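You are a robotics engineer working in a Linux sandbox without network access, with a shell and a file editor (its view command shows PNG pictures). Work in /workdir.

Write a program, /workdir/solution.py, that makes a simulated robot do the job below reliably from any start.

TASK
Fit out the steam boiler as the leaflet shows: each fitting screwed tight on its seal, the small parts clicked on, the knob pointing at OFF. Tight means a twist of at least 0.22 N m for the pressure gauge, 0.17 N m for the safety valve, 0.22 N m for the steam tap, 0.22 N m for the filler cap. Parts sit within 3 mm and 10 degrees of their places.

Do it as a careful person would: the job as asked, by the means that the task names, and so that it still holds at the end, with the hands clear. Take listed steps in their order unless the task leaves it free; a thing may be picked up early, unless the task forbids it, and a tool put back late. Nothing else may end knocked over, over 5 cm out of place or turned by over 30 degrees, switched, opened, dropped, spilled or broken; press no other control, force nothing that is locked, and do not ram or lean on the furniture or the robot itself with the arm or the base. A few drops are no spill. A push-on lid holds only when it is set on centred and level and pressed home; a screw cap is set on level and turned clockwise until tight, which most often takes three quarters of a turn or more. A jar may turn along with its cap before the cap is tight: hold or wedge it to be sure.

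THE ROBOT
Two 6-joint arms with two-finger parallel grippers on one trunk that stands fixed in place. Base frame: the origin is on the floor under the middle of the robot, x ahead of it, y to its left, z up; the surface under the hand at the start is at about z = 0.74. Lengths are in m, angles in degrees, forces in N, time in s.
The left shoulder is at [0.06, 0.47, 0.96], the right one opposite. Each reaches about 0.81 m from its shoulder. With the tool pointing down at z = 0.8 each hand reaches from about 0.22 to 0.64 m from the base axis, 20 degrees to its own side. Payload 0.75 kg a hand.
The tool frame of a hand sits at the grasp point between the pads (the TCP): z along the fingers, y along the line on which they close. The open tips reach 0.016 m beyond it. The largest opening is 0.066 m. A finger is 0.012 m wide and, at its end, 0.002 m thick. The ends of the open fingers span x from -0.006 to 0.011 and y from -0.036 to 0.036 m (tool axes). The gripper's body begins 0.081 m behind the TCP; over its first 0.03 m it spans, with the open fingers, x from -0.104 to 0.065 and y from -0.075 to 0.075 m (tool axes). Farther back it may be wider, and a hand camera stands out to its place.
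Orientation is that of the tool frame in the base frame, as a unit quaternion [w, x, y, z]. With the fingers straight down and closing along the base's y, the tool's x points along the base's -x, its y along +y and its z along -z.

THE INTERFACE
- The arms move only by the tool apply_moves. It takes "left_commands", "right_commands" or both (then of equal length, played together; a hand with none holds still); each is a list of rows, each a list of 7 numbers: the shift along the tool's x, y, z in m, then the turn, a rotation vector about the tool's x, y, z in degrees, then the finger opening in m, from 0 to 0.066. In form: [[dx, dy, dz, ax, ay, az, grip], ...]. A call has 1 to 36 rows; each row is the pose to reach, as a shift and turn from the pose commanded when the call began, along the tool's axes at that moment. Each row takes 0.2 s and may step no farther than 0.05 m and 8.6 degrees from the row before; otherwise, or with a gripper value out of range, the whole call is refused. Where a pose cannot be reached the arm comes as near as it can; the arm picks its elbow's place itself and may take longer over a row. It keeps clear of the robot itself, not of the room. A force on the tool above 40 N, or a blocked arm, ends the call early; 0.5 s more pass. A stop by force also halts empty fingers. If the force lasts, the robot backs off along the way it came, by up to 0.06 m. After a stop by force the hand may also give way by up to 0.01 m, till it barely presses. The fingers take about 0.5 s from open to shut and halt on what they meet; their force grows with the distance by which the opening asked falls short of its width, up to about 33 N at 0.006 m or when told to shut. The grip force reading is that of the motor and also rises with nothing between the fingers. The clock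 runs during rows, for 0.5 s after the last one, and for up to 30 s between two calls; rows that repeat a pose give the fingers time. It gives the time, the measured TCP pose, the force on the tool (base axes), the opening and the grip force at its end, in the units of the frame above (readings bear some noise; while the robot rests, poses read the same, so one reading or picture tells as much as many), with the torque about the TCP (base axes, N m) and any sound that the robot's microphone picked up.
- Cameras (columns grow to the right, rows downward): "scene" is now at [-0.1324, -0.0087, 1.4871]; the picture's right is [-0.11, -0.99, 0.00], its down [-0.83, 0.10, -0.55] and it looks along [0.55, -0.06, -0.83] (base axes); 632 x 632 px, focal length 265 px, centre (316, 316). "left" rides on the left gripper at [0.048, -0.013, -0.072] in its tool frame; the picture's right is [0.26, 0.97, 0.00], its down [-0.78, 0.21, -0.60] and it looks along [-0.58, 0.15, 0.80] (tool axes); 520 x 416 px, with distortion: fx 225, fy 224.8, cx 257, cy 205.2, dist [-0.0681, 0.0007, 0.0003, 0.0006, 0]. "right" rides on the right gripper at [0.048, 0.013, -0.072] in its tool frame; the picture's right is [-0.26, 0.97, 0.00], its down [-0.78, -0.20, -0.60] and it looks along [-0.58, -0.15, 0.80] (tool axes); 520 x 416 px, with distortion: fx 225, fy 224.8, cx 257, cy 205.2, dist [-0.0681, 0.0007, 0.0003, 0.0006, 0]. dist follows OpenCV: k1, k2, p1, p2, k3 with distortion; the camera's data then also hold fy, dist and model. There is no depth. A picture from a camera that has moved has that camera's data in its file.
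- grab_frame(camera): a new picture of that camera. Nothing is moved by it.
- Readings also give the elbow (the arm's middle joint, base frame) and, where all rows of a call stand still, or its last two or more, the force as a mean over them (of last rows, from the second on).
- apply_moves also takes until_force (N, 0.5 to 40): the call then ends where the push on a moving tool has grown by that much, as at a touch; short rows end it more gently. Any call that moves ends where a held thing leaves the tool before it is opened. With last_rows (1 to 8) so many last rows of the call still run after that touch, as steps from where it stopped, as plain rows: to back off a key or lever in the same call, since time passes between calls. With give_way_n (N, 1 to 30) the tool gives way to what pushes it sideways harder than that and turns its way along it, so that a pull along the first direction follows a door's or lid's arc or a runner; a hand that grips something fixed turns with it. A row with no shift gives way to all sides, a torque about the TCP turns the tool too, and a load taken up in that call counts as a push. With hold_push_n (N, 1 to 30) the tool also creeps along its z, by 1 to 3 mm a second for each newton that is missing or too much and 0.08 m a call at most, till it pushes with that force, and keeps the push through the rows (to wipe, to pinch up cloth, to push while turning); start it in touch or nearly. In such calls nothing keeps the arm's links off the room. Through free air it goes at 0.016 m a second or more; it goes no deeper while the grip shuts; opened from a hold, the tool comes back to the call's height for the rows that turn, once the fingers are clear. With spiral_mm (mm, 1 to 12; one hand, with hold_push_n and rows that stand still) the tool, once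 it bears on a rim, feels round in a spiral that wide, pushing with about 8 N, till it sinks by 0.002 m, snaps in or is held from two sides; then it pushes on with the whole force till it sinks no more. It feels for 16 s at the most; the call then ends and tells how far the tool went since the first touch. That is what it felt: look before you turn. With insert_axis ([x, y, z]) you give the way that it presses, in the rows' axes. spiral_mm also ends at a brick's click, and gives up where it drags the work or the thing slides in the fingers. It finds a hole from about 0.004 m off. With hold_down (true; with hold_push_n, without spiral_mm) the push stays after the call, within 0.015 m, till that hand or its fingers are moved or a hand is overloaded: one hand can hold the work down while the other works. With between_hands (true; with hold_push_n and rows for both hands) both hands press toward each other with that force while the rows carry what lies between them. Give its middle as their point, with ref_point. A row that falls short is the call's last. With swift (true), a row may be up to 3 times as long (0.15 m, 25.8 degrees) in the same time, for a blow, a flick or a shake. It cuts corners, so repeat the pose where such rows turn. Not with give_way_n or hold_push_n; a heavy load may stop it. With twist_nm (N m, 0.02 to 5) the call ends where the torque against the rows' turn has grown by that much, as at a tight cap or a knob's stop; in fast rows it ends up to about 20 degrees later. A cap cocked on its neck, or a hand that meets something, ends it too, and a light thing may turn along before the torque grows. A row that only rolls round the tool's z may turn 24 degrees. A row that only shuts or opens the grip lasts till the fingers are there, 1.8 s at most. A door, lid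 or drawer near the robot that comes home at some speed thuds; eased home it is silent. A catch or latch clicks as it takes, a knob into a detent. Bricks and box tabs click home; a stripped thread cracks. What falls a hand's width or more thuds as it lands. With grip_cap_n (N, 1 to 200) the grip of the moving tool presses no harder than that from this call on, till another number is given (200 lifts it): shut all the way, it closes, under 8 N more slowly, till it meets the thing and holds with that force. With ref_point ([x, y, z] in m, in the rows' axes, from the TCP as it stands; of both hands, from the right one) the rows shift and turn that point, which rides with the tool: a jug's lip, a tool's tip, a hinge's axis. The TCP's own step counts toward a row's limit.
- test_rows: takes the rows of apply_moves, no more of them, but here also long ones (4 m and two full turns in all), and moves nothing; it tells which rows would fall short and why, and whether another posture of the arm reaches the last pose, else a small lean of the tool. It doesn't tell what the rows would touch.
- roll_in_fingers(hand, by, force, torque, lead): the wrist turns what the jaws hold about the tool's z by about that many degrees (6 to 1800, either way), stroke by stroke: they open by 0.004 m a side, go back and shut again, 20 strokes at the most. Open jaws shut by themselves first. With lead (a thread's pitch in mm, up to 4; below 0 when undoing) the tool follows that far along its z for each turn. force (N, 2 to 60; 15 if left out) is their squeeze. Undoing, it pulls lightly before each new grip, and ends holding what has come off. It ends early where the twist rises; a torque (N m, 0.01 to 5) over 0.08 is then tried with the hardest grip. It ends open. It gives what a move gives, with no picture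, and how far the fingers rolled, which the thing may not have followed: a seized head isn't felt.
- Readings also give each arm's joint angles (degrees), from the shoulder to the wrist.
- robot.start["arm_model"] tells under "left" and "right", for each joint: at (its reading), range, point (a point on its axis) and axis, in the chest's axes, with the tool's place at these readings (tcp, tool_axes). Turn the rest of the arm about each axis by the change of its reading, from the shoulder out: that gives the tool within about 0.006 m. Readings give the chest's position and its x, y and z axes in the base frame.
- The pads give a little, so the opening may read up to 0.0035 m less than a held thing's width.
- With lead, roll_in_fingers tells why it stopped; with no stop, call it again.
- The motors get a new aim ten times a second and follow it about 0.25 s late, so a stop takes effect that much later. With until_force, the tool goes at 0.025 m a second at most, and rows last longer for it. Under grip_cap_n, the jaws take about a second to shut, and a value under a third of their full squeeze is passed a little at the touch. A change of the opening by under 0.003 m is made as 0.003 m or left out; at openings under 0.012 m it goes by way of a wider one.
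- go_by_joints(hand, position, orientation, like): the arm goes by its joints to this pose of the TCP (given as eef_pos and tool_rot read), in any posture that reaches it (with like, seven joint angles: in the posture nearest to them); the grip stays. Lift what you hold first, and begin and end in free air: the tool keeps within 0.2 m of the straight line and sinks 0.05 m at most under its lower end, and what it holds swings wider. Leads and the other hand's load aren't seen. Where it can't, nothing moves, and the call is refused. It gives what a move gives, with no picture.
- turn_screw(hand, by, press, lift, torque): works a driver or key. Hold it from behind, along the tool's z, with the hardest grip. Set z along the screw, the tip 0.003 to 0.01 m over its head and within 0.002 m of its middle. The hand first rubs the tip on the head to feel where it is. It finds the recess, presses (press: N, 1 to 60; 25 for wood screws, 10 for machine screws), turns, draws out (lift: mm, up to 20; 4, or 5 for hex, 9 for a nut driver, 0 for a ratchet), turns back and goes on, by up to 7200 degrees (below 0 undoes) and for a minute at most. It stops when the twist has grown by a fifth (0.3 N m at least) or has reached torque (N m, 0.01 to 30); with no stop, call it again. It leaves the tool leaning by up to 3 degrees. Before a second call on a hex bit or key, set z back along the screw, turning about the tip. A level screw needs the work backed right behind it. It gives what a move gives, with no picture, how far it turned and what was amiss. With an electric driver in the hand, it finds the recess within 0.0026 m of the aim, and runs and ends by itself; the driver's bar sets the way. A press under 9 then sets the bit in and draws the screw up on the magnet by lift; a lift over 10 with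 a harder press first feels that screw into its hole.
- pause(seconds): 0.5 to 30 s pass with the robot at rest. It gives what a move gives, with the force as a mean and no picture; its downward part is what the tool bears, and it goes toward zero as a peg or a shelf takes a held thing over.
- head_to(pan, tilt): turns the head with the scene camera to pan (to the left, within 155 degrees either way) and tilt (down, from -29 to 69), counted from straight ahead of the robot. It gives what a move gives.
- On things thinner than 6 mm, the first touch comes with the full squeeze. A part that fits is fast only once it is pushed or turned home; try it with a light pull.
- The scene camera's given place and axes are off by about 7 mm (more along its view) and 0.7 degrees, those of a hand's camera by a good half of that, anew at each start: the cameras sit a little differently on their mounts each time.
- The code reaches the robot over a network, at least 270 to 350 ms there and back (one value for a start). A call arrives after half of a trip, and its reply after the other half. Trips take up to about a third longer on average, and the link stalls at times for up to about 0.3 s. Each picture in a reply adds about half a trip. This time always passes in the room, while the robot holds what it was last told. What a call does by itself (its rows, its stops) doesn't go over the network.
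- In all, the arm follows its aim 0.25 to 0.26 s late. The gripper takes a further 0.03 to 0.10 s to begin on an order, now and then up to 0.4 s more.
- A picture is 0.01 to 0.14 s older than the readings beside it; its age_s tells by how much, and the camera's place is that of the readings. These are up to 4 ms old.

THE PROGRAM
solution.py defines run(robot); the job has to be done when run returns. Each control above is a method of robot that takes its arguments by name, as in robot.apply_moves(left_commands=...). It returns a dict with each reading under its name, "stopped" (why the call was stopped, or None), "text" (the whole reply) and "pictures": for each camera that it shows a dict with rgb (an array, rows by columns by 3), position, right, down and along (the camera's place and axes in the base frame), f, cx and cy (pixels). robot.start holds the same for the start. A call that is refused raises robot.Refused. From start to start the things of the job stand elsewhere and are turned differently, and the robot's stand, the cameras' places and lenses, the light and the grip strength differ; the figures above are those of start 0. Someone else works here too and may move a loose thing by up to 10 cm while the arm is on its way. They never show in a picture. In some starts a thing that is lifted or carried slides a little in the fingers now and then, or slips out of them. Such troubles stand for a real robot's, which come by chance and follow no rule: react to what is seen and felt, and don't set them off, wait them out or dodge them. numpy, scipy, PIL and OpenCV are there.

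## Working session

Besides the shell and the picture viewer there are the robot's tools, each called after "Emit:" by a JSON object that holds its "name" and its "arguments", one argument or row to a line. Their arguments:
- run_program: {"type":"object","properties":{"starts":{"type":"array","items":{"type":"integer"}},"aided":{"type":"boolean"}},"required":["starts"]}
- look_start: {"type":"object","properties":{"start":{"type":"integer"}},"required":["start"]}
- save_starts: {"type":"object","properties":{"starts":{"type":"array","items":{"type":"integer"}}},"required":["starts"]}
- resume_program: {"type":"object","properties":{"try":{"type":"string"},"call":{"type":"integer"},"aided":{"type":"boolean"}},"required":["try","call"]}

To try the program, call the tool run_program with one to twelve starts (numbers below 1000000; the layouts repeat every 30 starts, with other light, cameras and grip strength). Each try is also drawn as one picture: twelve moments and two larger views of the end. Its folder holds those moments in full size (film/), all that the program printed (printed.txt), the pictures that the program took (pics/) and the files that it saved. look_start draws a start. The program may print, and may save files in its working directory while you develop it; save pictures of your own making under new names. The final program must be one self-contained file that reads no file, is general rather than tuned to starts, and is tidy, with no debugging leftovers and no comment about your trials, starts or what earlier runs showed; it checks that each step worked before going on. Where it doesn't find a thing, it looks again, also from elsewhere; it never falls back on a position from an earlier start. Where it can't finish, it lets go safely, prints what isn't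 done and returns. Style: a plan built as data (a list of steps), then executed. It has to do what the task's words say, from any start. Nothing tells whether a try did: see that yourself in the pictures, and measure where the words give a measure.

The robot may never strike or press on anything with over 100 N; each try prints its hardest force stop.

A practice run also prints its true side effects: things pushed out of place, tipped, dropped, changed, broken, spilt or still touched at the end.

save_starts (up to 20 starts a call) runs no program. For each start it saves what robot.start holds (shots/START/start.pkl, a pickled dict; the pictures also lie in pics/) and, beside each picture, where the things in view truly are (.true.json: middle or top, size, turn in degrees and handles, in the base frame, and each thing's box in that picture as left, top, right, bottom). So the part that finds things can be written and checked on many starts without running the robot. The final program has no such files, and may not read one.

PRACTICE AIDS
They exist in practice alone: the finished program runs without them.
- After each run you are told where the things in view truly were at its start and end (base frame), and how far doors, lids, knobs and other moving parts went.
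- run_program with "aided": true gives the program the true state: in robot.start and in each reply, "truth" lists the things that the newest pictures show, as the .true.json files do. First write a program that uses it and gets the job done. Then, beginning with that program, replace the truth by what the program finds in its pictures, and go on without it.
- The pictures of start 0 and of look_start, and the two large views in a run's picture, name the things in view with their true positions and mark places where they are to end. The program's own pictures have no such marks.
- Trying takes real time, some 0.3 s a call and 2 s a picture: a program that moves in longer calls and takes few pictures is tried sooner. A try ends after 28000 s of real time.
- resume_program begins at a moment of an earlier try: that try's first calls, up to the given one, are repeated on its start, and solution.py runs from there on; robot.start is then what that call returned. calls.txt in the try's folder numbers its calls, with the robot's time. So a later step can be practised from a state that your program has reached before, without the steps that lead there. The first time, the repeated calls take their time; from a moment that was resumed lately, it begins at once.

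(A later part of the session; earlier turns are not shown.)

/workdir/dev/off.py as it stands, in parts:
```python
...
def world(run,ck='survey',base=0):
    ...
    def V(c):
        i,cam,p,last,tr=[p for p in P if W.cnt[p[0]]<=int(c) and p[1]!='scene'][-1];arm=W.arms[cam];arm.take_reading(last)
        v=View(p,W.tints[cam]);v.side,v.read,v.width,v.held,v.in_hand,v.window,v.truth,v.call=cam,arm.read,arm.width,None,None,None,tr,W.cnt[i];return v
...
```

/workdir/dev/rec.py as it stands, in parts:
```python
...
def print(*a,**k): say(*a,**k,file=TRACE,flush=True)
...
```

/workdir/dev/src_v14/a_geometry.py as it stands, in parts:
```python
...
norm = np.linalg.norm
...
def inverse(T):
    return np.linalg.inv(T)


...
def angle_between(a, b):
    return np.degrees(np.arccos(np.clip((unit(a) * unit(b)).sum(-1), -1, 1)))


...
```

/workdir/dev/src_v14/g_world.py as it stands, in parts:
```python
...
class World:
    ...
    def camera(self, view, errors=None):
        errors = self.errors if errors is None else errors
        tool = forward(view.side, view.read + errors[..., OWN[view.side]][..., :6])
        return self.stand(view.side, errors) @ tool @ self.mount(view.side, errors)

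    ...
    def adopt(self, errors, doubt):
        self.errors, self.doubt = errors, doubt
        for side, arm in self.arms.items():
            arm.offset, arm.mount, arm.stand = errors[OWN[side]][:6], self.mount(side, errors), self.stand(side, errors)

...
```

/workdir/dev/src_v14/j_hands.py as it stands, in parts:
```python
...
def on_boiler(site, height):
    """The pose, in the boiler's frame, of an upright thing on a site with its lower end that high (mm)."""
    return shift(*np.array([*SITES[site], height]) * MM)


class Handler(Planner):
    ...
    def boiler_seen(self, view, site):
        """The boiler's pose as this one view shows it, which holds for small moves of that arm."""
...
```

```bash
cd /workdir && cat src/d_solids.py src/e_vision.py
```

```text
# ---------------------------------------------------------------------------- shapes, as cameras see them

RED, GREEN, BLUE, BRASS, STEEL, GREY, BLACK, WHITE, PALE, WOOD, VAGUE, HOLE, NOTHING = range(13)


class Solid:
    """A convex body of one material, lofted through rings of corner points."""

    def __init__(self, rings, material):
        a = np.asarray(rings, float)
        b = np.roll(a, -1, 1)
        count, sides = a.shape[:2]
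        self.material, self.rings, self.corners = material, a, a.reshape(-1, 3)
        self.centre = self.corners.mean(0)
        self.radius = norm(self.corners - self.centre, axis=1).max()
        caps = [np.cross(a[i], b[i]).sum(0) for i in (0, -1)]
        normals = unit(np.vstack([np.cross(b[1:] - a[:-1], a[1:] - b[:-1]).reshape(-1, 3), caps]))
        on_face = np.vstack([((a[1:] + b[:-1]) / 2).reshape(-1, 3), a[0, 0], a[-1, 0]])
        self.normals = normals * np.sign(((on_face - self.centre) * normals).sum(1))[:, None]
        self.offsets = (self.normals * on_face).sum(1)
        walls = np.arange((count - 1) * sides).reshape(count - 1, sides)
        bands = np.vstack([np.full(sides, walls.size), walls, np.full(sides, walls.size + 1)])
        self.start = np.vstack([a.reshape(-1, 3), a[:-1].reshape(-1, 3)])
        self.end = np.vstack([b.reshape(-1, 3), a[1:].reshape(-1, 3)])
        self.faces = np.c_[np.r_[bands[:-1].ravel(), walls.ravel()],
                           np.r_[bands[1:].ravel(), np.roll(walls, 1, 1).ravel()]]

    def moved(self, T):
        return Solid(apply(T, self.rings), self.material)

    def hit(self, eye, rays):
        """Distance along each unit ray to this solid, infinite where the ray misses it."""
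        slope = rays @ self.normals.T + 1e-12
        t = (self.offsets - self.normals @ eye) / slope
        enter = np.where(slope < 0, t, -np.inf).max(1)
        leave = np.where(slope > 0, t, np.inf).min(1)
        return np.where((enter < leave) & (enter > 0), enter, np.inf)

    def outline(self, eye):
        """Start, end and outward direction of the edges that bound this solid as seen from the eye."""
        front = self.normals @ eye > self.offsets
        edges = front[self.faces[:, 0]] != front[self.faces[:, 1]]
        return self.start[edges], self.end[edges], self.normals[self.faces[edges]].sum(1)


def lathe(material, profile, at=(0, 0), sides=24, phase=0.0, frame=None):
    """A turned solid from (radius, height) pairs in mm; with few sides, a prism."""
    angles = np.radians(phase + np.arange(sides) * 360 / sides)
    grow = 1 + 3.3 / sides ** 2 if sides > 10 else 1.0
    rings = np.array([np.c_[at[0] + r * grow * np.cos(angles), at[1] + r * grow * np.sin(angles),
                            np.full(sides, z)] for r, z in profile]) * MM
    return Solid(rings if frame is None else apply(frame, rings), material)


def drum(material, radius, low, high, chamfer=0.0, **placing):
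    top = [(radius, high - chamfer), (radius - chamfer, high)] if chamfer else [(radius, high)]
    return lathe(material, [(radius, low)] + top, **placing)


def loft(material, *sections):
    """A solid through rectangles, each given as (x span, y span, height) in mm."""
    return Solid(np.array([[(x[0], y[0], z), (x[1], y[0], z), (x[1], y[1], z), (x[0], y[1], z)]
                           for x, y, z in sections]) * MM, material)


def block(material, x, y, z):
    return loft(material, (x, y, z[0]), (x, y, z[1]))


def washer(material, inner, outer, height, pieces=18):
    """The pieces of a flat ring, from sizes in mm."""
    angles = np.linspace(0, 2 * np.pi, pieces + 1)
    spokes = np.c_[np.cos(angles), np.sin(angles), 0 * angles] * (1 + 3.3 / pieces ** 2)
    return [Solid((np.array([inner * a, outer * a, outer * b, inner * b]) + [[[0, 0, 0]], [[0, 0, height]]]) * MM,
                  material) for a, b in zip(spokes, spokes[1:])]


def within_cone(centres, radii, rays):
    """Which balls each ray from the origin passes through: one row for a ball."""
    along = np.maximum(centres @ rays.T, 0)
    return (centres ** 2).sum(-1)[..., None] - along ** 2 < np.square(radii)[..., None]


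class Shape:
    """Solids that move as one."""

    def __init__(self, *solids):
        self.solids = solids
        self.centres = np.array([solid.centre for solid in solids])
        self.radii = np.array([solid.radius for solid in solids])
        self.corners = np.vstack([solid.corners for solid in solids])
        self.centre = (self.corners.min(0) + self.corners.max(0)) / 2
        self.radius = norm(self.corners - self.centre, axis=1).max()

    @cached_property
    def skin(self):
        """Points spread evenly over the open faces, with their normals and materials; the length
        of a normal is the point's weight, which makes small patches of a colour count for more."""
        rng, samples = np.random.default_rng(0), []
        hulls = [ConvexHull(solid.corners) for solid in self.solids]
        density = 300 / sum(hull.area for hull in hulls)
        for solid, hull in zip(self.solids, hulls):
            a, b, c = np.moveaxis(solid.corners[hull.simplices], 1, 0)
            areas = np.cumsum(norm(np.cross(b - a, c - a), axis=1)) / 2 * density
            faces = np.searchsorted(areas, np.arange(rng.random(), areas[-1]))
            points = np.einsum('nk,nkd->nd', rng.dirichlet([1, 1, 1], len(faces)), solid.corners[hull.simplices[faces]])
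            samples.append(np.c_[points, hull.equations[faces, :3], np.full(len(faces), solid.material)])
        samples = np.vstack(samples)
        outside = samples[:, :3] + 0.02 * MM * samples[:, 3:6]
        buried = np.any([(outside @ solid.normals.T < solid.offsets).all(1) for solid in self.solids], 0)
        samples = samples[~buried & (samples[:, 6] != HOLE)]
        materials = samples[:, 6].astype(int)
        return samples[:, :3], samples[:, 3:6] / np.sqrt(np.bincount(materials)[materials, None] + 3), materials


def cast(bodies, rays):
    """Distance and material of what each ray meets first; bodies are (shape, pose in the camera's frame)."""
    distance, material = np.full(len(rays), np.inf), np.full(len(rays), NOTHING)
    for shape, T in bodies:
        near = np.flatnonzero(within_cone(apply(T, shape.centre), shape.radius, rays))
        if not len(near):
            continue
        eye, local = -T[:3, 3] @ T[:3, :3], rays[near] @ T[:3, :3]
        for solid, passes in zip(shape.solids, within_cone(shape.centres - eye, shape.radii, local)):
            if passes.any():
                t, which = solid.hit(eye, local[passes]), near[passes]
                closer = t < distance[which]
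                distance[which[closer]], material[which[closer]] = t[closer], solid.material
    return distance, material


# ---------------------------------------------------------------------------- fitting shapes to pictures

TONES = np.array([(1 / 3, 1 / 3, 1 / 3), (1, -1, 0), (0.5, 0.5, -1)])


def material_maps(rgb):
    """For each material, how much each pixel looks like it, from 0 to 255."""
    r, g, b = cv2.split(cv2.GaussianBlur(rgb.astype(np.float32) / 255, (0, 0), 0.7))
    high, low = np.maximum(np.maximum(r, g), b), np.minimum(np.minimum(r, g), b)
    scale = high + 0.06
    red = ramp((r - g - np.maximum(g - b, 0)) / scale, 0.18, 0.36)
    yellow = (g - b) / (g + 0.03)
    gleam = ramp(g / scale, 0.82, 0.88) * ramp(yellow, 0.08, 0.18) * ramp(r, 0.8, 0.95)
    golden = ramp(yellow, 0.41, 0.55) * (r > 0.9 * g) * (r < 2.2 * g)
    brass = np.maximum(golden, gleam)
    colourless = ramp((high - low + 0.5 * (r - b)) / scale, 0.42, 0.24)
    brown = ramp((r - b) / scale, 0.15, 0.3) * (1 - red) * (1 - brass) * (r > g)
    level = np.quantile(r[brown > 0.9], 0.5) if (brown > 0.9).any() else 0.5
    level = np.clip(level, 0.38, 0.62)
    grey = colourless * ramp(high, 0.13, 0.24)
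    dark = np.maximum(ramp(high, 0.27, 0.17), ramp(high / cv2.blur(scale, (15, 15)), 0.72, 0.52))
    black = np.maximum(colourless * ramp(high, 0.75, 0.45), 0.8 * dark * (1 - brass) * (1 - red))
    maps = {RED: red, GREEN: ramp((g - np.maximum(r, b)) / scale, 0.05, 0.22), BLUE: ramp((b - r) / scale, 0.25, 0.45),
            BRASS: brass, STEEL: grey, GREY: grey, BLACK: black,
            WHITE: colourless * ramp(low, 0.5, 0.72), PALE: colourless * ramp(low / level, 0.7, 0.95),
            WOOD: np.minimum(brown * ramp(r / level, 1.25, 1.5) + gleam * (1 - golden), 1),
            VAGUE: 0.35 + 0.65 * grey, HOLE: 0 * r, NOTHING: brown * (1 - black)}
    return np.array([(maps[material] * 255).astype(np.uint8) for material in range(NOTHING + 1)])


class View:
    """One picture and the lens that took it."""

    def __init__(self, picture, tint=1.0):
        self.raw = np.asarray(picture['rgb'])
        self.size = np.array(self.raw.shape[1::-1])
        self.focal = np.array([picture['f'], picture.get('fy', picture['f'])])
        self.middle = np.array([picture['cx'], picture['cy']])
        self.distortion = picture.get('dist', np.zeros(5))
        self.balance(tint)

    def balance(self, tint):
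        """Takes out a colour cast, given as its ratio of red to blue."""
        self.rgb = np.clip(self.raw * tint ** np.array([-0.5, 0, 0.5]), 0, 255).astype(np.uint8, order='C')
        self.maps = material_maps(self.rgb)

    def project(self, points):
        x, y = np.moveaxis(points[..., :2] / np.maximum(points[..., 2:], 1e-3), -1, 0)
        k1, k2, p1, p2 = self.distortion[:4]
        square = np.minimum(x * x + y * y, 3.6)
        radial = 1 + square * (k1 + k2 * square)
        return np.stack([x * radial + 2 * p1 * x * y + p2 * (square + 2 * x * x),
                         y * radial + 2 * p2 * x * y + p1 * (square + 2 * y * y)], -1) * self.focal + self.middle

    def rays(self, pixels):
        rays = np.c_[(pixels - self.middle) / self.focal, np.ones(len(pixels))]
        for _ in range(8):
            rays[:, :2] += (pixels - self.project(rays)) / self.focal
        return unit(rays)

    def contains(self, pixels, border=4):
        return ((pixels > border) & (pixels < self.size - 1 - border)).all(-1)

    def cells(self, pixels, cell=1):
        """Row and column indices of the cells that hold these pixels."""
        index = ((np.clip(pixels, 0, self.size - 1) + 0.5) / cell).astype(int)
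        return index[..., 1], index[..., 0]

    def likeness(self, materials, pixels):
        return self.maps[(materials, *self.cells(pixels))] / 255


class Backdrop:
    """What the known bodies hide in a view, and which colours they account for."""
    CELL = 4

    def __init__(self, view, bodies):
        columns, rows = -(-view.size // self.CELL)
        pixels = (np.mgrid[:rows, :columns][::-1].reshape(2, -1).T + 0.5) * self.CELL - 0.5
        distance, material = (a.reshape(rows, columns) for a in cast(bodies, view.rays(pixels)))
        self.view, self.distance = view, distance
        colourless = (STEEL, GREY, BLACK, WHITE, PALE, VAGUE)
        self.fresh = np.array([cv2.erode((~np.isin(material, colourless if kind in colourless else kind))
                                         .astype(np.float32), np.ones((3, 3))) for kind in range(NOTHING + 1)])
        self.fresh[PALE, material == WHITE] = 0.7  # a dial may stand in front of the leaflet

    def evidence(self, points, materials):
        """For points in the camera's frame: whether each would show, and whether its material shows there."""
        pixels = self.view.project(points)
        cells = self.view.cells(pixels, self.CELL)
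        shows = self.view.contains(pixels) & (self.distance[cells] > norm(points, axis=-1) * 0.95 - 0.004)
        return shows * self.fresh[(materials, *cells)], self.view.likeness(materials, pixels)

    def overlap(self, shape, poses):
        """How well the shape, at each pose, covers pixels of its own colours: 1 at best, 0 where unseen."""
        points, normals, materials = shape.skin
        points = apply(poses, points)
        facing = np.maximum(-(normals @ np.swapaxes(poses[:, :3, :3], 1, 2) * unit(points)).sum(-1), 0)
        shows, likeness = self.evidence(points, materials)
        return (facing * shows * (likeness - 0.35) / 0.65).sum(1) / (facing.sum(1) + 1e-9)


def search(score, covariance, seeds=None, rounds=8):
    """The parameters that score best near any of the seeds, bred from the best so far in ever smaller steps."""
    rng = np.random.default_rng(0)
    root = np.linalg.cholesky(covariance)
    seeds = np.zeros((1, len(root))) if seeds is None else seeds
    kept = np.c_[np.zeros(seeds.shape), seeds, score(seeds)]
    for i in range(rounds):
        young = np.resize(kept, (max(160, 3 * len(kept)), kept.shape[1]))
        z, seed = np.split(young[:, :-1], 2, axis=1)
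        z += rng.normal(size=z.shape) * (rng.random(z.shape) < 0.6) * 1.2 * 0.7 ** i
        young[:, -1] = score(seed + z @ root.T) - 0.006 * (z ** 2).sum(1)
        kept = np.vstack([kept, young])
        kept = kept[np.argsort(-kept[:, -1])[:max(4, 32 >> i // 2)]]
    z, seed = np.split(kept[0, :-1], 2)
    return seed + root @ z, kept[0, -1]


class Outline:
    """The open outline of a shape in a view, and the picture's edges that lie nearest to it."""

    def __init__(self, view, shape, T, others, reach):
        eye = -T[:3, 3] @ T[:3, :3]
        edges = [solid.outline(eye) for solid in shape.solids]
        inner = np.repeat([solid.material for solid in shape.solids], [len(edge[0]) for edge in edges])
        start, end, outward = (np.vstack(column) for column in zip(*edges))
        start, end, outward = apply(T, start), apply(T, end), outward @ T[:3, :3].T
        lengths = norm(np.cross(unit(start), unit(end)), axis=1) * view.focal[0]
        marks = np.arange(1.0, lengths.sum(), max(2.5, lengths.sum() / 700))
        i = np.searchsorted(np.cumsum(lengths), marks)
        points = end[i] + ((np.cumsum(lengths)[i] - marks) / lengths[i])[:, None] * (start - end)[i]
        framed = view.contains(view.project(points)) & (points[:, 2] > 0.55 * norm(points[:, :2], axis=1))
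        points, i = points[framed], i[framed]
        side = unit(np.cross(points, (end - start)[i]))
        side *= np.sign((side * outward[i]).sum(1) + 1e-12)[:, None] / view.focal[0]
        rays = np.vstack([unit(unit(points) + k * side) for k in (-1.5, 0.3, 1.5)])
        distance, material = (a.reshape(3, -1) for a in cast([(shape, T)] + others, rays))
        depth = norm(points, axis=1)
        alone = (material[1] == material[2]) | (material[1] == VAGUE)
        open_ = (material[0] == inner[i]) & (material[2] != inner[i]) & alone \
            & (distance[1] > depth - 0.0015) & (distance[2] > depth - 0.006)
        self.points, self.count = points[open_], open_.sum()
        if self.count:
            self.match(view, unit(end - start)[i][open_], side[open_], inner[i][open_], material[2][open_], reach)

    def match(self, view, tangent, side, inner, outer, reach):
        pixels = view.project(self.points)
        along = unit(view.project(self.points + 1e-4 * tangent) - pixels)
        across = along[:, ::-1] * [1, -1]
        across *= np.sign(((view.project(self.points + 0.02 * side) - pixels) * across).sum(1))[:, None]
        steps = np.arange(-reach - 2, reach + 2.01, 0.5)
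        line = pixels[:, None] + steps[:, None] * across[:, None]
        tones = sum(cv2.remap(view.rgb, (line + k * along[:, None]).astype(np.float32), None, cv2.INTER_CUBIC,
                              borderMode=cv2.BORDER_REPLICATE) / 765 for k in (-0.8, 0, 0.8)) @ TONES.T
        slope = norm(tones[:, 2:] - tones[:, :-2], axis=2)
        before, here, after = slope[:, 2:-4], slope[:, 3:-3], slope[:, 4:-2]
        fall = [maps[:, :-8] - maps[:, 8:] for maps in (view.likeness(m[:, None], line) for m in (inner, outer))]
        contrast = np.clip(np.maximum(fall[0], 0.5 * (fall[0] - fall[1])) + 0.5 * (inner == VAGUE)[:, None], 0, 1)
        merit = here / (here + 0.08) * (0.4 + 0.6 * contrast) * np.exp(-0.5 * (steps[4:-4] / (0.8 * reach)) ** 2)
        merit *= (here >= before) & (here > after)
        best = np.arange(self.count), merit.argmax(1)
        a, b, c = before[best], here[best], after[best]
        self.offset = steps[4:-4][best[1]] + 0.25 * np.clip((a - c) / (a - 2 * b + c - 1e-9), -2, 2)
        self.weight = (merit[best] > 0) * b ** 2 / (b ** 2 + 0.04 ** 2) * (0.4 + 0.6 * contrast[best])
        moves = [np.broadcast_to(axis, self.points.shape) for axis in np.eye(3)]
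        moves += [np.radians(np.cross(axis, self.points)) for axis in np.eye(3)]
        self.rates = np.stack([((view.project(self.points + 1e-6 * move) - pixels) * across).sum(1) * 1e6
                               for move in moves], 1)

    @property
    def support(self):
        """How many points of the outline lie on an edge of the right colours."""
        return (self.weight * np.exp(-(self.offset / 1.2) ** 2)).sum() if self.count else 0.0


VIEW_DOUBT = np.diag([0.15 * MM] * 3 + [0.07] * 3) ** 2


def fit(targets, covariance, x=None, reaches=(6, 5, 4, 3, 2, 2)):
    """Moves parameters till outlines lie on edges. A target is (view, shape, place, other bodies), where
    place(x) is the shape's pose in that view. Returns the parameters, their covariance and the outlines."""
    prior = np.linalg.inv(covariance)
    x = np.zeros(len(prior)) if x is None else x
    probe = np.sqrt(np.diag(covariance)) * 1e-3
    for reach in reaches:
        outlines, terms = [], []
        for view, shape, place, others in targets:
            poses = place(np.vstack([x, x + np.diag(probe)]))
            outlines.append(Outline(view, shape, poses[0], others, reach))
            if outlines[-1].count > 5:
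                moves = poses[1:] @ inverse(poses[0])
                terms.append((outlines[-1], np.c_[moves[:, :3, 3], turn_of(moves[:, :3, :3])].T / probe))
        twists = [np.zeros(6) for _ in terms]
        for width in (0.8, 0.5, 0.35, 0.3):
            information, pull, sums = prior.copy(), -prior @ x, []
            for (outline, chain), twist in zip(terms, twists):
                weight = outline.weight / (1 + ((outline.rates @ twist - outline.offset) / (width * reach)) ** 2) ** 2
                H, g = outline.rates.T @ (weight[:, None] * outline.rates), outline.rates.T @ (weight * outline.offset)
                soften = np.linalg.inv(np.eye(6) + H @ VIEW_DOUBT)
                sums.append((soften @ H, soften @ g))
                information += chain.T @ sums[-1][0] @ chain
                pull += chain.T @ sums[-1][1]
            step = np.linalg.solve(information, pull)
            twists = [chain @ step + VIEW_DOUBT @ (g - H @ chain @ step) for (_, chain), (H, g) in zip(terms, sums)]
        x = x + step
    return x, np.linalg.inv(information), outlines


def agreement(outlines):
    """The share of the outlines that the pictures bear out."""
    return sum(outline.support for outline in outlines) / (sum(outline.count for outline in outlines) + 10)


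def vary(T, centre, x):
    """T turned about its own z by x[6], then nudged by x[:6] about a centre given in its own frame."""
    return nudge(T, x[..., :6], apply(T, centre)) @ rot('z', x[..., 6])
```

```bash
cd /workdir && sed -n '1,60p;175,405p' src/g_world.py; cat dev/off.py dev/mf.py
```

```text
# ---------------------------------------------------------------------------- what is known of the scene

# The unknowns of the calibration, with their usual sizes: for each arm its joint offsets, its camera's
# mount and its footing; then the height and tilt of the robot's stand, and the boiler's shift and turn.
ARM_DOUBT = [1.0, 0.6, 0.6, 3.0, 2.0, 3.5] + [3.5 * MM] * 3 + [0.35] * 3 + [1.5 * MM] * 3 + [0.15] * 2
DOUBT = np.diag(ARM_DOUBT * 2 + [2 * MM, 0.3, 0.3, 0.012, 0.012, 1.2]) ** 2
OWN = {'left': slice(0, 17), 'right': slice(17, 34)}
CELL = 0.004
FAINT, LIKELY, SURE = 0.26, 0.38, 0.72
GRID = np.stack(np.meshgrid(np.arange(0.235, 0.83, CELL), np.arange(-0.66, 0.66, CELL), indexing='ij'), -1)


def from_above(side, point, tilt=0.0, azimuth=0.0, roll=0.0):
    """A tool pose pointing down at a point, leaning outward from the shoulder or by an azimuth from that."""
    outward = heading(np.asarray(point) - SHOULDER[side])
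    return shift(*np.moveaxis(point, -1, 0)) @ rot('z', outward + azimuth) @ rot('y', 180 - tilt) @ rot('z', roll)


def on_peg(thing, T, tilt=25):
    return thing.is_ring and tilt_of(T) < tilt and abs(T[2, 3] - TABLE - PEG_SEAT - MM) < 0.006


def leaning(ring):
    """The pose, from its seat, of a ring that leans on its peg with the far edge on the board."""
    return shift(0, -0.008, 0) @ rot('x', np.degrees(np.arcsin(min(0.0127 / ring.radius, 0.92))))


class World:
    """The arms' true joint angles, the boiler's place and the things' places, all worked out from pictures."""

    def __init__(self, robot):
        self.robot = robot
        self.arms = {}
        self.arms.update({side: Arm(robot, side, self.arms) for side in SIDES})
        self.things = make_things()
        self.rng = np.random.default_rng(0)
        self.errors, self.doubt = np.zeros(len(DOUBT)), DOUBT
        self.first_views, self.last_views, self.tints = {}, {}, dict.fromkeys(SIDES, 1.0)
        self.boiler_guess = self.leaflet = self.last_taken = None
        self.dragged = np.zeros(3)  # how far prying has shifted the seal board

    # The calibration

    def mount(self, side, errors):
        return nudge(nominal_mount(side), errors[..., OWN[side]][..., 6:12])

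    def stand(self, side, errors):
        zero = 0 * errors[..., :1]
        footing = nudge(np.eye(4), np.concatenate([errors[..., OWN[side]][..., 12:], zero], -1), SHOULDER[side])
        whole = np.concatenate([zero, zero, errors[..., 34:37], zero], -1)
        return nudge(np.eye(4), whole, np.array([0.45, 0, TABLE])) @ footing

    def camera(self, view, errors=None):
        errors = self.errors if errors is None else errors
        tool = forward(view.side, view.read + errors[..., OWN[view.side]][..., :6])
        return self.stand(view.side, errors) @ tool @ self.mount(view.side, errors)

    def boiler_at(self, errors):

    def bodies(self, view, without=()):
        """All known bodies in the frame of a view's camera."""
        back = inverse(self.camera(view))
        standing = [(shape, self.boiler) for shape in (BOILER, BOILER_FOOT, OFF_TABLE)]
        standing += [(shape, self.leaflet) for shape in (LEAFLET, LEAFLET_FOOT)]
        standing += [(thing.shape, thing.T) for thing in self.placed(without)]
        return self.hand_bodies(view, without) + [(shape, back @ T) for shape, T in standing]

    def floor(self, xy):
        """The height of what a thing would rest on at these places."""
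        supports = [bulk.moved(self.boiler) for bulk in BOILER_BULKS]
        supports += [bulk.moved(thing.T) for thing in self.placed() if thing.colour == WOOD for bulk in thing.bulks]
        height = np.full(xy.shape[:-1], TABLE)
        for bulk in supports:
            inside = bulk.distance(np.concatenate([xy, np.full(height.shape + (1,), bulk.T[2, 3])], -1)) < 0
            height = np.maximum(height, inside * (bulk.T[2, 3] + bulk.half[2]))
        return height

    # Looking

    def look(self, arm):
        view = View(self.robot.grab_frame(camera=arm.side)['pictures'][arm.side], self.tints[arm.side])
        view.side, view.read, view.width = arm.side, arm.read, arm.width
        view.held, view.in_hand, view.window = arm.held, arm.in_hand, None
        self.last_views[arm.side] = view
        return view

    def sharpness(self, view, camera, points, distance):
        """From 0 to 1, how well a view from that pose would show each point, past the open or loaded fingers."""
        view = self.first_views[view.side] if view.held is None else view
        if view.window is None:
            clear = np.isinf(Backdrop(view, self.hand_bodies(view)).distance)
            view.window = cv2.erode(clear.astype(np.uint8), np.ones((7, 7) if view.held is None else (3, 3))) > 0
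        local = apply(inverse(camera), points)
        pixels, far = view.project(local), norm(local, axis=1)
        shows = view.contains(pixels, 20) & (local[:, 2] > 0.6 * far) & view.window[view.cells(pixels, 4)]
        rays = unit(points - camera[:3, 3])
        for solid, T in ((BOILER_BOX, self.boiler), (LEAFLET.solids[0], self.leaflet)):
            shows &= solid.hit(apply(inverse(T), camera[:3, 3]), rays @ T[:3, :3]) > far
        return shows * np.minimum(1, (distance / far) ** 2) * ramp(-rays[:, 2], 0.2, 0.65)

    def coverage(self, views, points, distance):
        return sum(self.sharpness(view, self.camera(view), points, distance) for view in views)

    def balls(self, arm):
        balls = hand_balls(max(arm.grip, arm.width))
        return balls if arm.held is None else np.vstack([balls, arm.held.surface(arm.in_hand) + [0, 0, 0, 0.002]])

    def vantage(self, arm, points, worth, distance, bulks, unlike=()):
        """How much of what is worth seeing a hand's camera can show, and from which joint angles;
        postures like those of the given views count less."""
        count, uniform = 2000, self.rng.uniform
        back = uniform(0.7, 1.25, count) * distance - 0.075
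        tools = from_above(arm.side, points[self.rng.choice(len(points), count, p=worth / worth.sum())],
                           uniform(0, 55, count), uniform(-130, 130, count), uniform(-180, 180, count)) \
            @ shift(uniform(-0.05, 0.4, count) * back - 0.01, 0, -back)
        q = arm.joints_for(tools)
        usable = np.flatnonzero((slack(q) > 2) & (q[:, 2] > 48) & (tools[:, 1, 3] * SIGN[arm.side] > -0.15))[:250]
        if len(usable):
            usable = usable[clearance(tools[usable], self.balls(arm), bulks) > 0.022][:110]
        like = (self.first_views if arm.held is None else self.last_views)[arm.side]
        gains = np.array([worth @ self.sharpness(like, tools[i] @ arm.mount, points, distance) for i in usable])
        gains /= 1 + np.abs(q[usable] - arm.q).max(1) / 700
        for view in unlike:
            gains *= ramp(norm((q[usable] - view.read) * [2, 1.5, 1.5, 1, 1, 0.7], axis=1), 10, 130)
        return (gains.max(), q[usable[gains.argmax()]]) if len(gains) else (0.0, None)

    # Finding things

    def refine(self, thing, T, views, doubt, shape=None, reaches=(6, 5, 4, 3, 2, 2)):
        """The pose near T at which the thing's outline lies on the pictures' edges, and how well it does."""
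        shape, centre = shape or thing.shape, thing.middle
        scenes = [(view, inverse(self.camera(view)), self.bodies(view, [thing])) for view in views]
        x, _, outlines = fit([(view, shape, lambda x, back=back: back @ vary(T, centre, x), others)
                              for view, back, others in scenes], np.diag(doubt) ** 2, reaches=reaches)
        return vary(T, centre, x), outlines

    def best_spin(self, thing, T, views, shape):
        """T turned about its axis to where a spout, a mark or a corner shows."""
        spins = T @ rot('z', np.arange(0, thing.period or 1, 90 if thing.colour == WOOD else 15))
        lowest = np.array([thing.lowest(spin) for spin in spins])
        spins = spins[lowest > lowest.max() - 0.003]
        scenes = [(view, inverse(self.camera(view)), self.bodies(view, [thing])) for view in views]
        return T if len(spins) == 1 else max(spins, key=lambda spin: sum(
            Outline(view, shape, back @ spin, others, 3).support for view, back, others in scenes))

    def floors(self, xy, radius):
        """The heights of the ground at a place and all round it."""
        return self.floor(xy + radius * np.vstack([(0, 0), rot('z', AZIMUTHS)[:, :2, 0]]))

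    def peg_seats(self, thing):
        board = self.things['seal board']
        return [board.T @ PEG_SEATS[thing.name]] if thing.is_ring and board.T is not None else []

    def uneven(self, thing, T):
        """Whether there is a step in the ground that the thing may lie across, or a wall that a ring may lean on."""
        centre = apply(T, thing.shape.centre)
        floors = self.floors(centre[:2], thing.shape.radius)
        steps = (floors > floors.min() + 3 * MM) & (thing.is_ring | (floors < centre[2] + 2 * MM))
        return thing.colour != WOOD and not on_peg(thing, T, 8) and steps.any()

    def rest_doubt(self, thing, T, spread, swing):
        """How far a resting thing may be from T, in the order of vary(); on level ground its tilt is known."""
        uneven, lying = self.uneven(thing, T), abs(T[2, 2]) < 0.8
        tipping = 8 if thing.is_ring and (uneven or tilt_of(T) > 8) else 4 if uneven else 2 if lying else 0.3
        return np.array([spread, spread, (4 if uneven else 2) * MM, tipping, tipping, swing if lying else 0.1, 10])

    def grounded(self, thing, T, rest):
        """T at the height of a peg's seat, or of a resting pose if the ground is even, or else over the ground."""
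        if on_peg(thing, T, 8):
            return shift(*T[:2, 3], TABLE + PEG_SEAT)
        if self.uneven(thing, T):
            foot = min(apply(T, thing.shape.corners), key=lambda corner: corner[2])
            return above(T, max(0, self.floors(foot[:2], 0.006).min() - foot[2]))
        return above(T, apply(rest, thing.middle)[2] - apply(T, thing.middle)[2])

    def sightings(self, thing, colour, height, backdrops):
        """The places where most views show a patch of one of the thing's colours, that high over the ground."""
        points = np.dstack([GRID, self.floor(GRID) + height])
        seen = weight = 0
        for backdrop in backdrops:
            local = apply(inverse(self.camera(backdrop.view)), points)
            shows, likeness = backdrop.evidence(local, colour)
            shows = (shows == 1) / (norm(local, axis=-1) ** 2 + 0.05) * 0.1
            seen, weight = seen + shows * likeness, weight + shows
        size = 0.4 * thing.shape.radius / CELL
        near, wide = (cv2.GaussianBlur(seen / (weight + 0.15), (0, 0), size * k) for k in (1, 2.5))
        response = near - 0.7 * wide
        peaks = (response == cv2.dilate(response, np.ones((2 * int(2 * size) + 3,) * 2))) & (response > 0.06)
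        return GRID[peaks][np.argsort(-response[peaks])[:4]]

    def try_at(self, thing, T, backdrops, pivot=None, part=None):
        """The merit of the best pose for the thing resting about as at T, turned anyhow round a pivot, and that pose."""
        shape, tilt = thing.whole, tilt_of(T)
        probes = apply(T, shape.centre) + 0.6 * shape.radius * np.vstack([np.eye(3), -np.eye(3)[:2]])
        shown = [self.coverage([backdrop.view], probes, 0.1).mean() for backdrop in backdrops]
        backdrops = [backdrops[i] for i in np.argsort(shown)[::-1][:3] if shown[i] > 0.15 * max(shown)]
        if not backdrops:
            return 0.0, None
        views, lying = [backdrop.view for backdrop in backdrops], 20 < tilt < 160
        pivot = thing.middle if pivot is None else pivot
        backs = [inverse(self.camera(view)) for view in views]

        def overlap(poses):
            return np.mean([backdrop.overlap(part or shape, back @ poses) for backdrop, back in zip(backdrops, backs)], 0)

        yaws, spins = range(0, 360 if lying else 1, 20), range(0, thing.period or 1, 90 if lying else 15)
        seeds = np.array([(0, 0, 0, 0, 0, yaw, spin) for yaw in yaws for spin in spins], float)
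        doubt = self.rest_doubt(thing, T, 0.002 + 0.12 * shape.radius, 12)
        x, score = search(lambda x: overlap(vary(T, pivot, x)), np.diag(doubt) ** 2, seeds)
        best, reaches = (0.0, None), (24, 24, 18, 18, 12, 6, 4) if shape.radius > 0.08 else (6, 4)
        for flip in (0, 180)[:1 + lying]:
            if score > 0.1 and best[0] < SURE:
                found, _ = self.refine(thing, vary(T, pivot, x + flip * np.eye(7)[5]), views, doubt, shape, reaches)
                found = self.best_spin(thing, found, views, shape)
                found, outlines = self.refine(thing, found, views, doubt, shape, (4, 3, 2))
                merit = agreement(outlines) + 0.3 * overlap(found[None])[0] - thing.habit * (abs(tilt - thing.tilts[0]) > 20)
                best = max(best, (merit, self.grounded(thing, found, T)), key=lambda claim: claim[0])
        return best

    def leads(self, thing, backdrops):
        """Yields the poses round which a thing is to be sought, likely ones first, with the rest of what try_at takes."""
        pegs = self.peg_seats(thing)
        for T in pegs + thing.haunts + thing.expected + [above(T, 3 * MM) @ rot('y', 21) for T in pegs]:
            yield T, thing.middle
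        for T in pegs:
            yield T @ leaning(thing), inverse(leaning(thing))[:3, 3]
        for tilt, (colour, part) in product(thing.tilts, thing.clues.items()):
            patch = thing.patch(colour)
            *beside, height = apply(thing.resting(tilt, 0, 0, 0), patch)
            places = self.sightings(thing, colour, height, backdrops)
            for xy in places:
                yield thing.resting(tilt, *xy - beside, self.floor(xy)), patch, part
            for xy, lean in product(places, (28, 55, 85) * thing.is_ring):
                for floor in np.unique(self.floors(xy, thing.radius))[:2]:
                    yield thing.resting(lean, *xy, floor), patch

    def claim(self, thing, backdrops):
        """The merit of the thing's likeliest pose in these views, and that pose."""
        best = (0.0, None)
        for T, *how in self.leads(thing, backdrops):
            best = max(best, self.try_at(thing, T, backdrops, *how), key=lambda found: found[0])
            if best[0] >= SURE:
                break
        return best

    def identify(self, views):
        """Places the things that are not yet placed: the wooden ones in turn, then whichever shows best."""
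        missing = [thing for thing in self.things.values() if thing.T is None]
        for group in [[t] for t in missing if t.colour == WOOD] + [[t for t in missing if t.colour != WOOD]]:
            claims = {}
            while group:
                if len(claims) < len(group):
                    backdrops = [Backdrop(view, self.bodies(view)) for view in views]
                    claims.update({thing: self.claim(thing, backdrops) for thing in group if thing not in claims})
                winner = max(group, key=lambda thing: claims[thing][0])
                if claims[winner][0] < LIKELY:
                    break
                winner.T = claims.pop(winner)[1]
                group.remove(winner)
                claims = {thing: (merit, T) for thing, (merit, T) in claims.items() if T is None or norm(
                    apply(T, thing.middle) - winner.centre) > 0.7 * (thing.shape.radius + winner.shape.radius)}

    def follow_board(self, views):
        """Follows the seal board, which shifts at a touch, and the rings that still sit on its pegs."""
        board, riders = self.things['seal board'], [thing for thing in self.placed() if on_peg(thing, thing.T, 8)]
        if board.T is None or self.coverage(views, board.centre[None], 0.2)[0] < 0.5:
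            return
        riders = [ring for ring in riders if norm(gap(ring.T, self.peg_seats(ring)[0])[:3]) < 0.015]
        for ring in riders:
            ring.T = None
        board.whole = laden(board, riders)
        merit, T = self.try_at(board, board.T, [Backdrop(view, self.bodies(view, [board])) for view in views])
        if merit > LIKELY and abs(gap(T, board.T)[5]) < 40:
            board.T = T
        for ring in riders:
            ring.T = self.peg_seats(ring)[0]

    def review(self, views):
        """Places anew whatever these views show not to be where it was, and what is missing."""
        self.follow_board(views)
        gone = {}
        for thing in self.placed():
            if not thing.fitted and self.coverage(views, thing.centre[None], 0.2)[0] > 0.9:
                backdrops = [Backdrop(view, self.bodies(view, [thing])) for view in views]
                if self.try_at(thing, thing.T, backdrops)[0] < LIKELY:
                    gone[thing], thing.T = thing.T, None
        self.identify(views)
        for thing, T in gone.items():
            thing.T = T if thing.T is None else thing.T
"""offline world: W,V=world(run,ck); V(call) -> view"""
from lib import *
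TN=lambda n:n.replace('blue stopper','blue outlet stopper').replace(' lens',' lamp lens')
def world(run,ck='survey',base=0):
    L,P=pics(run);d=pickle.load(open('/workdir/runs/%s/ck_%s.pkl'%((run,ck) if ':' not in ck else tuple(ck.split(':'))),'rb'))
    class R: start=L[0][2]
    W=Fitter(R());W.adopt(d['errors'],d['doubt']);W.boiler_guess,W.leaflet=d['boiler_guess'],d['leaflet'];W.tints=d.get('tints',W.tints)
    for n,(T,f) in d['things'].items(): W.things[n].T,W.things[n].fitted=T,f
    for s,(p,m) in d['first'].items(): v=W.first_views[s]=View(p);v.side,v.width,v.held,v.window=s,WIDE,None,None
    W.cnt=np.cumsum([not n.startswith('note') and n!='start' for n,_,_ in L])+base;W.L,W.P=L,P
    def V(c):
        i,cam,p,last,tr=[p for p in P if W.cnt[p[0]]<=int(c) and p[1]!='scene'][-1];arm=W.arms[cam];arm.take_reading(last)
        v=View(p,W.tints[cam]);v.side,v.read,v.width,v.held,v.in_hand,v.window,v.truth,v.call=cam,arm.read,arm.width,None,None,None,tr,W.cnt[i];return v
    return W,V
def show(W,v,th,T,label='',size=250):
    o=Outline(v,th.shape,inverse(W.camera(v))@T,W.hand_bodies(v),2);h=size/2
    uv=v.project(apply(inverse(W.camera(v))@T,th.shape.corners));lo,hi=uv.min(0),uv.max(0);m=(lo+hi)/2;k=h/(max((hi-lo).max(),30)*.9)
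    im=cv2.warpAffine(v.rgb[:,:,::-1].copy(),np.array([[k,0,h-k*m[0]],[0,k,h-k*m[1]]]),(size,size),flags=cv2.INTER_CUBIC)
    if o.count:
        for q,g in zip(v.project(o.points),o.weight*(np.abs(o.offset)<.8)): cv2.circle(im,tuple(((q-m)*k+h).round().astype(int)),1,(255,255,0) if g>.25 else (255,0,255),-1)
    im=np.ascontiguousarray(im[::-1,::-1]);cv2.putText(im,label,(3,14),0,.5,(255,255,255),1);return im
def brief(th,T): return None if T is None else '%s t%.0f h%.0f'%((apply(T,th.shape.centre)*1e3).round(),tilt_of(T),heading(T[:3,2]))
"""R=run mf.py START:CALL ... -> the last fit at or before each call, drawn"""
from off import *
ims=[];cache={}
for a in sys.argv[1:]:
    run,c=a.split(':')[:2];run=run if '_' in run else os.environ['R']+'_start'+run
    if run not in cache: cache={run:world(run,os.environ.get('CK','survey'),int(os.environ.get('BASE',0)))}
    W,V=cache[run];i,f=[(i,f) for i,(n,f,o) in enumerate(W.L) if n=='note:fit' and W.cnt[i]<=int(c)][-1]
    f=max([g for j,(n,g,o) in enumerate(W.L) if n=='note:fit' and W.cnt[j]==W.cnt[i] and g['name']==f['name']],key=lambda g:g['merit']);th=W.things[f['name']]
    W.adopt(f['errors'],W.doubt);v=V(W.cnt[i]);t=v.truth.get(TN(th.name),{})
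    print(len(ims),a,'c%d'%W.cnt[i],f['kind'],th.name,'%.2f/%.2f'%(f['agree'],f['merit']),brief(th,f['T']),'|',t.get('centre'),t.get('tilt'))
    ims.append(show(W,v,th,f['T'],'%d %s %.2f'%(len(ims),f['kind'],f['merit'])))
sheet(ims,min(4,len(ims)),'/tmp/m.png')
```

```bash
cd /workdir/dev && R=094 python mf.py 180:1204 180:1231 180:1241 180:1261 180:1313 180:1324 180:1414 183:1277 191:1420 191:1432 191:1454 183:1261
```

```text
0 180:1204 c1204 judged pressure gauge 0.44/0.66 [ 566. -436.  800.] t0 h121 | [0.57, -0.436, 0.802] 0
1 180:1231 c1231 judged pressure gauge 0.38/0.41 [290.  47. 799.] t5 h-154 | [0.293, 0.049, 0.799] 3
2 180:1241 c1241 judged pressure gauge 0.41/0.49 [491. 104. 889.] t0 h-34 | [0.494, 0.106, 0.891] 5
3 180:1261 c1261 inspect pressure gauge 0.45/0.52 [493. 103. 875.] t6 h148 | [0.495, 0.105, 0.876] 0
4 180:1313 c1313 judged pressure gauge 0.49/0.59 [493. 106. 908.] t7 h-109 | [0.494, 0.106, 0.908] 0
5 180:1324 c1324 judged pressure gauge 0.46/0.47 [492. 105. 885.] t0 h11 | [0.495, 0.105, 0.886] 8
6 180:1414 c1414 inspect pressure gauge 0.44/0.52 [493. 104. 871.] t6 h142 | [0.495, 0.105, 0.871] 0
7 183:1277 c1277 inspect pressure gauge 0.44/0.45 [547.  54. 875.] t5 h148 | [0.545, 0.055, 0.876] 0
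8 191:1420 c1420 judged pressure gauge 0.46/0.58 [ 285. -210.  798.] t5 h117 | [0.29, -0.204, 0.799] 1
9 191:1432 c1432 judged pressure gauge 0.40/0.47 [495.  -3. 890.] t0 h-41 | [0.494, 0.004, 0.892] 6
10 191:1454 c1454 inspect pressure gauge 0.54/0.63 [498.  -2. 875.] t7 h-141 | [0.495, 0.005, 0.876] 0
11 183:1261 c1261 judged pressure gauge 0.50/0.51 [544.  54. 889.] t0 h42 | [0.544, 0.054, 0.888] 4
```

View /tmp/m.png

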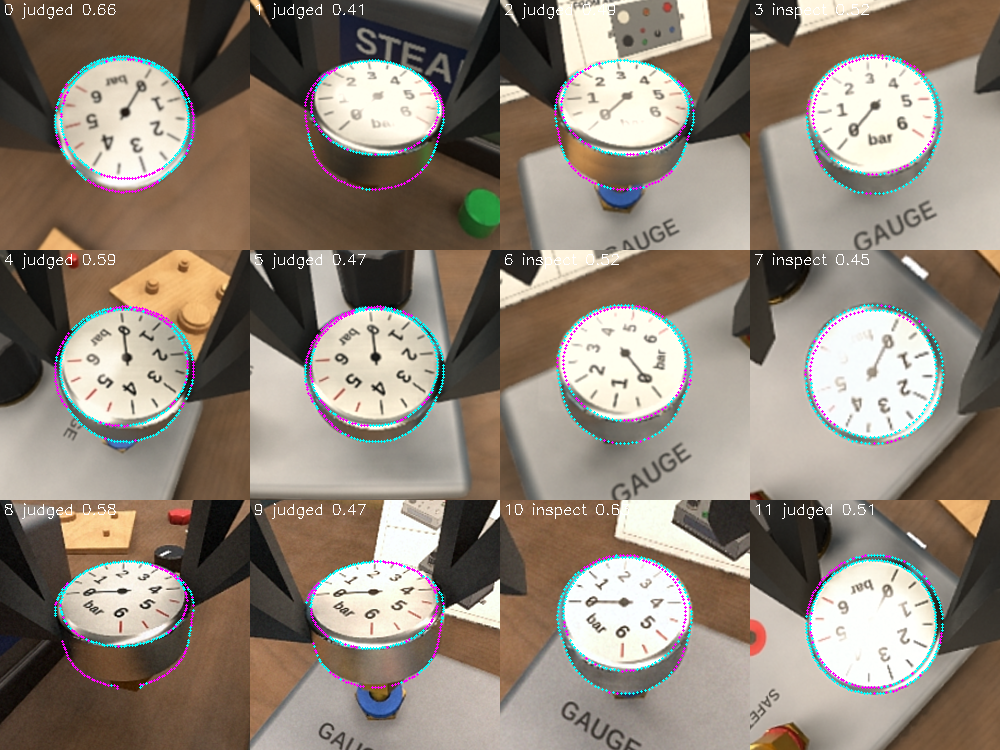

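```bash
cd /workdir/dev && cat lib.py | head -40; sed -n '60,174p' ../src/g_world.py | grep -n "def " ; cat > t201.py <<'E'
from off import *
import glob
out=[]
for f in sorted(glob.glob('/workdir/runs/09[014]_*/ck_survey.pkl')):
    run=f.split('/')[-2]
    try: W,V=world(run)
    except Exception as e: print(run,e);continue
    seen=set()
    for i,(n,k,o) in enumerate(W.L):
        if n=='note:fit' and k['name']=='pressure gauge' and k['kind']=='inspect' and W.cnt[i] not in seen:
            seen.add(W.cnt[i]);W.adopt(k['errors'],W.doubt);v=V(W.cnt[i]);t=v.truth.get('pressure gauge')
            if not t or t['tilt']>0 or t['centre'][2]<0.87: continue
            B=W.boiler_seen(v,'GAUGE');h=8.6 if t['centre'][2]<0.8725 else 13.1
            T=inverse(W.camera(v))@B@on_boiler('GAUGE',h)
            out.append((run,W.cnt[i],v.rgb,v.focal,v.middle,v.distortion,T))
            print(run,W.cnt[i],t['centre'],round(float(angle_between(T[:3,2],-T[:3,3]))),round(norm(T[:3,3])*1e3))
pickle.dump(out,open('/tmp/gauge.pkl','wb'))
E
python - < t201.py
```

```text
import os;os.environ['OMP_NUM_THREADS']=os.environ['OPENBLAS_NUM_THREADS']='1'
import sys,glob,pickle,json,time
exec(''.join(open(f).read() for f in sorted(glob.glob('/workdir/src/[a-y]_*.py'))))
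np.set_printoptions(precision=2,suppress=True,linewidth=200)
def getlog(run): return pickle.load(open(f'/workdir/runs/{run}/log.pkl','rb'))
def things_of(t): return {a['name']:a for a in (t.get('things',[]) if isinstance(t,dict) else t or [])}
class Lazy(dict):
    def __missing__(s,k):
        if k=='rgb': return cv2.imread(s['file'])[:,:,::-1].copy()
        raise KeyError(k)
def pics(run):
    """(index in log, camera, picture dict, last reading, truth)"""
    LOG=getlog(run);files={c:sorted(glob.glob(f'/workdir/runs/{run}/pics/*_{c}.png'),key=lambda f:int(os.path.basename(f).split('_')[0])) for c in('left','right','scene')};cnt={c:0 for c in files};out=[];last=None
    for i,(n,a,o) in enumerate(LOG):
        if 'left_eef_pos' in o: last=o
        for c,p in o.get('pictures',{}).items():
            f=files[c][cnt[c]];cnt[c]+=1;p=dict(p);p=Lazy(p);p['file']=f;out.append((i,c,p,last,things_of(o.get('truth'))))
    return LOG,out
def overlay(v,outs,scale=3,crop=True,size=256,flip=True):
    im=cv2.resize(v.rgb[:,:,::-1].copy(),None,fx=scale,fy=scale,interpolation=cv2.INTER_CUBIC);U=[]
    for o in outs:
        if not o.count: continue
        uv=v.project(o.points);U.append(uv)
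        for p,g in zip(uv,o.weight*(np.abs(o.offset)<0.8)): cv2.circle(im,tuple(np.round(((p+0.5)*scale-0.5)*8).astype(int)),7,(255,255,0) if g>0.25 else (255,0,255),-1,cv2.LINE_AA,3)
    if crop and U:
        U=np.vstack(U);a,b=U.min(0),U.max(0);m=((a+b)/2*scale).astype(int)+900;r=min(int(max((b-a).max(),20)*scale*.62),890);im=cv2.copyMakeBorder(im,900,900,900,900,0)[m[1]-r:m[1]+r,m[0]-r:m[0]+r]
    if crop: im=cv2.resize(im,(size,size),interpolation=cv2.INTER_AREA)
    return np.ascontiguousarray(im[::-1,::-1] if flip else im)
def sheet(ims,cols,out='/workdir/dev/m.png'):
    ims=list(ims)
    while len(ims)%cols: ims.append(ims[0]*0)
    cv2.imwrite(out,np.vstack([np.hstack(ims[i:i+cols]) for i in range(0,len(ims),cols)]))
def scatter(panels,cols=3,size=(380,260),out='/tmp/m.png'):
    ims=[]
    for title,x,y in panels:
        im=np.full((size[1],size[0],3),255,np.uint8);x,y=np.asarray(x,float),np.asarray(y,float);lo=np.array([x.min(),y.min()]);hi=np.array([x.max(),y.max()])+1e-9
        f=lambda a,b:(int(10+(a-lo[0])/(hi[0]-lo[0])*(size[0]-20)),int(size[1]-10-(b-lo[1])/(hi[1]-lo[1])*(size[1]-35)))
        cv2.line(im,f(lo[0],0),f(hi[0],0),(200,200,200));cv2.line(im,f(0,lo[1]),f(0,hi[1]),(200,200,200))
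        for a,b in zip(x,y): cv2.circle(im,f(a,b),2,(160,0,0),-1)
        cv2.putText(im,'%s x[%.2f %.2f] y[%.2f %.2f]'%(title,lo[0],hi[0],lo[1],hi[1]),(3,14),0,.42,(0,0,0),1);cv2.rectangle(im,(0,0),(size[0]-1,size[1]-1),(0,0,0));ims.append(im)
1:    def boiler_at(self, errors):
5:    def boiler(self):
8:    def adopt(self, errors, doubt):
13:    def calibrate(self, targets, search_with=(), least=0.25):
31:    def finger_targets(self, view):
35:    def boiler_target(self, view):
39:    def calibrate_mount(self, view):
44:    def calibrate_on_boiler(self, view, searching=False):
48:    def calibrate_afresh(self, views):
54:    def calibrate_colours(self, views):
66:    def find_fixtures(self, picture):
72:        def place(x, height):
75:        def locate(shapes, xs, ys, height, turn_doubt):
89:    def refit_leaflet(self, views):
91:        def place(x):
102:    def placed(self, without=()):
107:    def bulks(self, without=()):
111:    def hand_bodies(self, view, without=()):
090_start102 1093 [0.495, 0.005, 0.871] 34 145
090_start103 1071 [0.495, 0.055, 0.871] 31 152
090_start108 1398 [0.545, 0.005, 0.871] 36 146
090_start118 1514 [0.545, 0.105, 0.871] 32 149
090_start91 1289 [0.545, 0.155, 0.871] 28 148
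090_start91 1398 [0.545, 0.155, 0.871] 28 148
090_start95 1826 [0.495, 0.155, 0.871] 19 156
091_start123 1271 [0.545, 0.055, 0.871] 36 144
091_start126 1046 [0.545, 0.155, 0.871] 27 156
091_start128 1015 [0.495, 0.055, 0.871] 31 148
091_start129 1193 [0.545, 0.155, 0.871] 25 158
091_start133 1042 [0.495, 0.055, 0.871] 32 151
091_start135 1829 [0.495, 0.055, 0.871] 26 155
091_start137 1485 [0.545, 0.055, 0.871] 35 146
094_start180 1261 [0.495, 0.105, 0.876] 23 167
094_start180 1366 [0.495, 0.105, 0.876] 14 169
094_start180 1414 [0.495, 0.105, 0.871] 25 163
094_start181 1720 [0.545, 0.155, 0.876] 28 154
094_start181 1780 [0.545, 0.155, 0.871] 28 156
094_start183 1277 [0.545, 0.055, 0.876] 6 179
094_start185 1233 [0.495, 0.155, 0.876] 20 160
094_start185 1294 [0.495, 0.155, 0.871] 21 157
094_start186 2736 [0.545, 0.155, 0.876] 10 180
094_start186 2797 [0.545, 0.155, 0.871] 30 165
094_start188 1014 [0.495, 0.055, 0.876] 40 144
094_start188 1067 [0.495, 0.055, 0.871] 28 160
094_start191 1454 [0.495, 0.005, 0.876] 26 160
094_start191 1530 [0.495, 0.005, 0.871] 33 145
094_start193 940 [0.495, 0.055, 0.876] 39 147
094_start193 995 [0.495, 0.055, 0.871] 31 155
```

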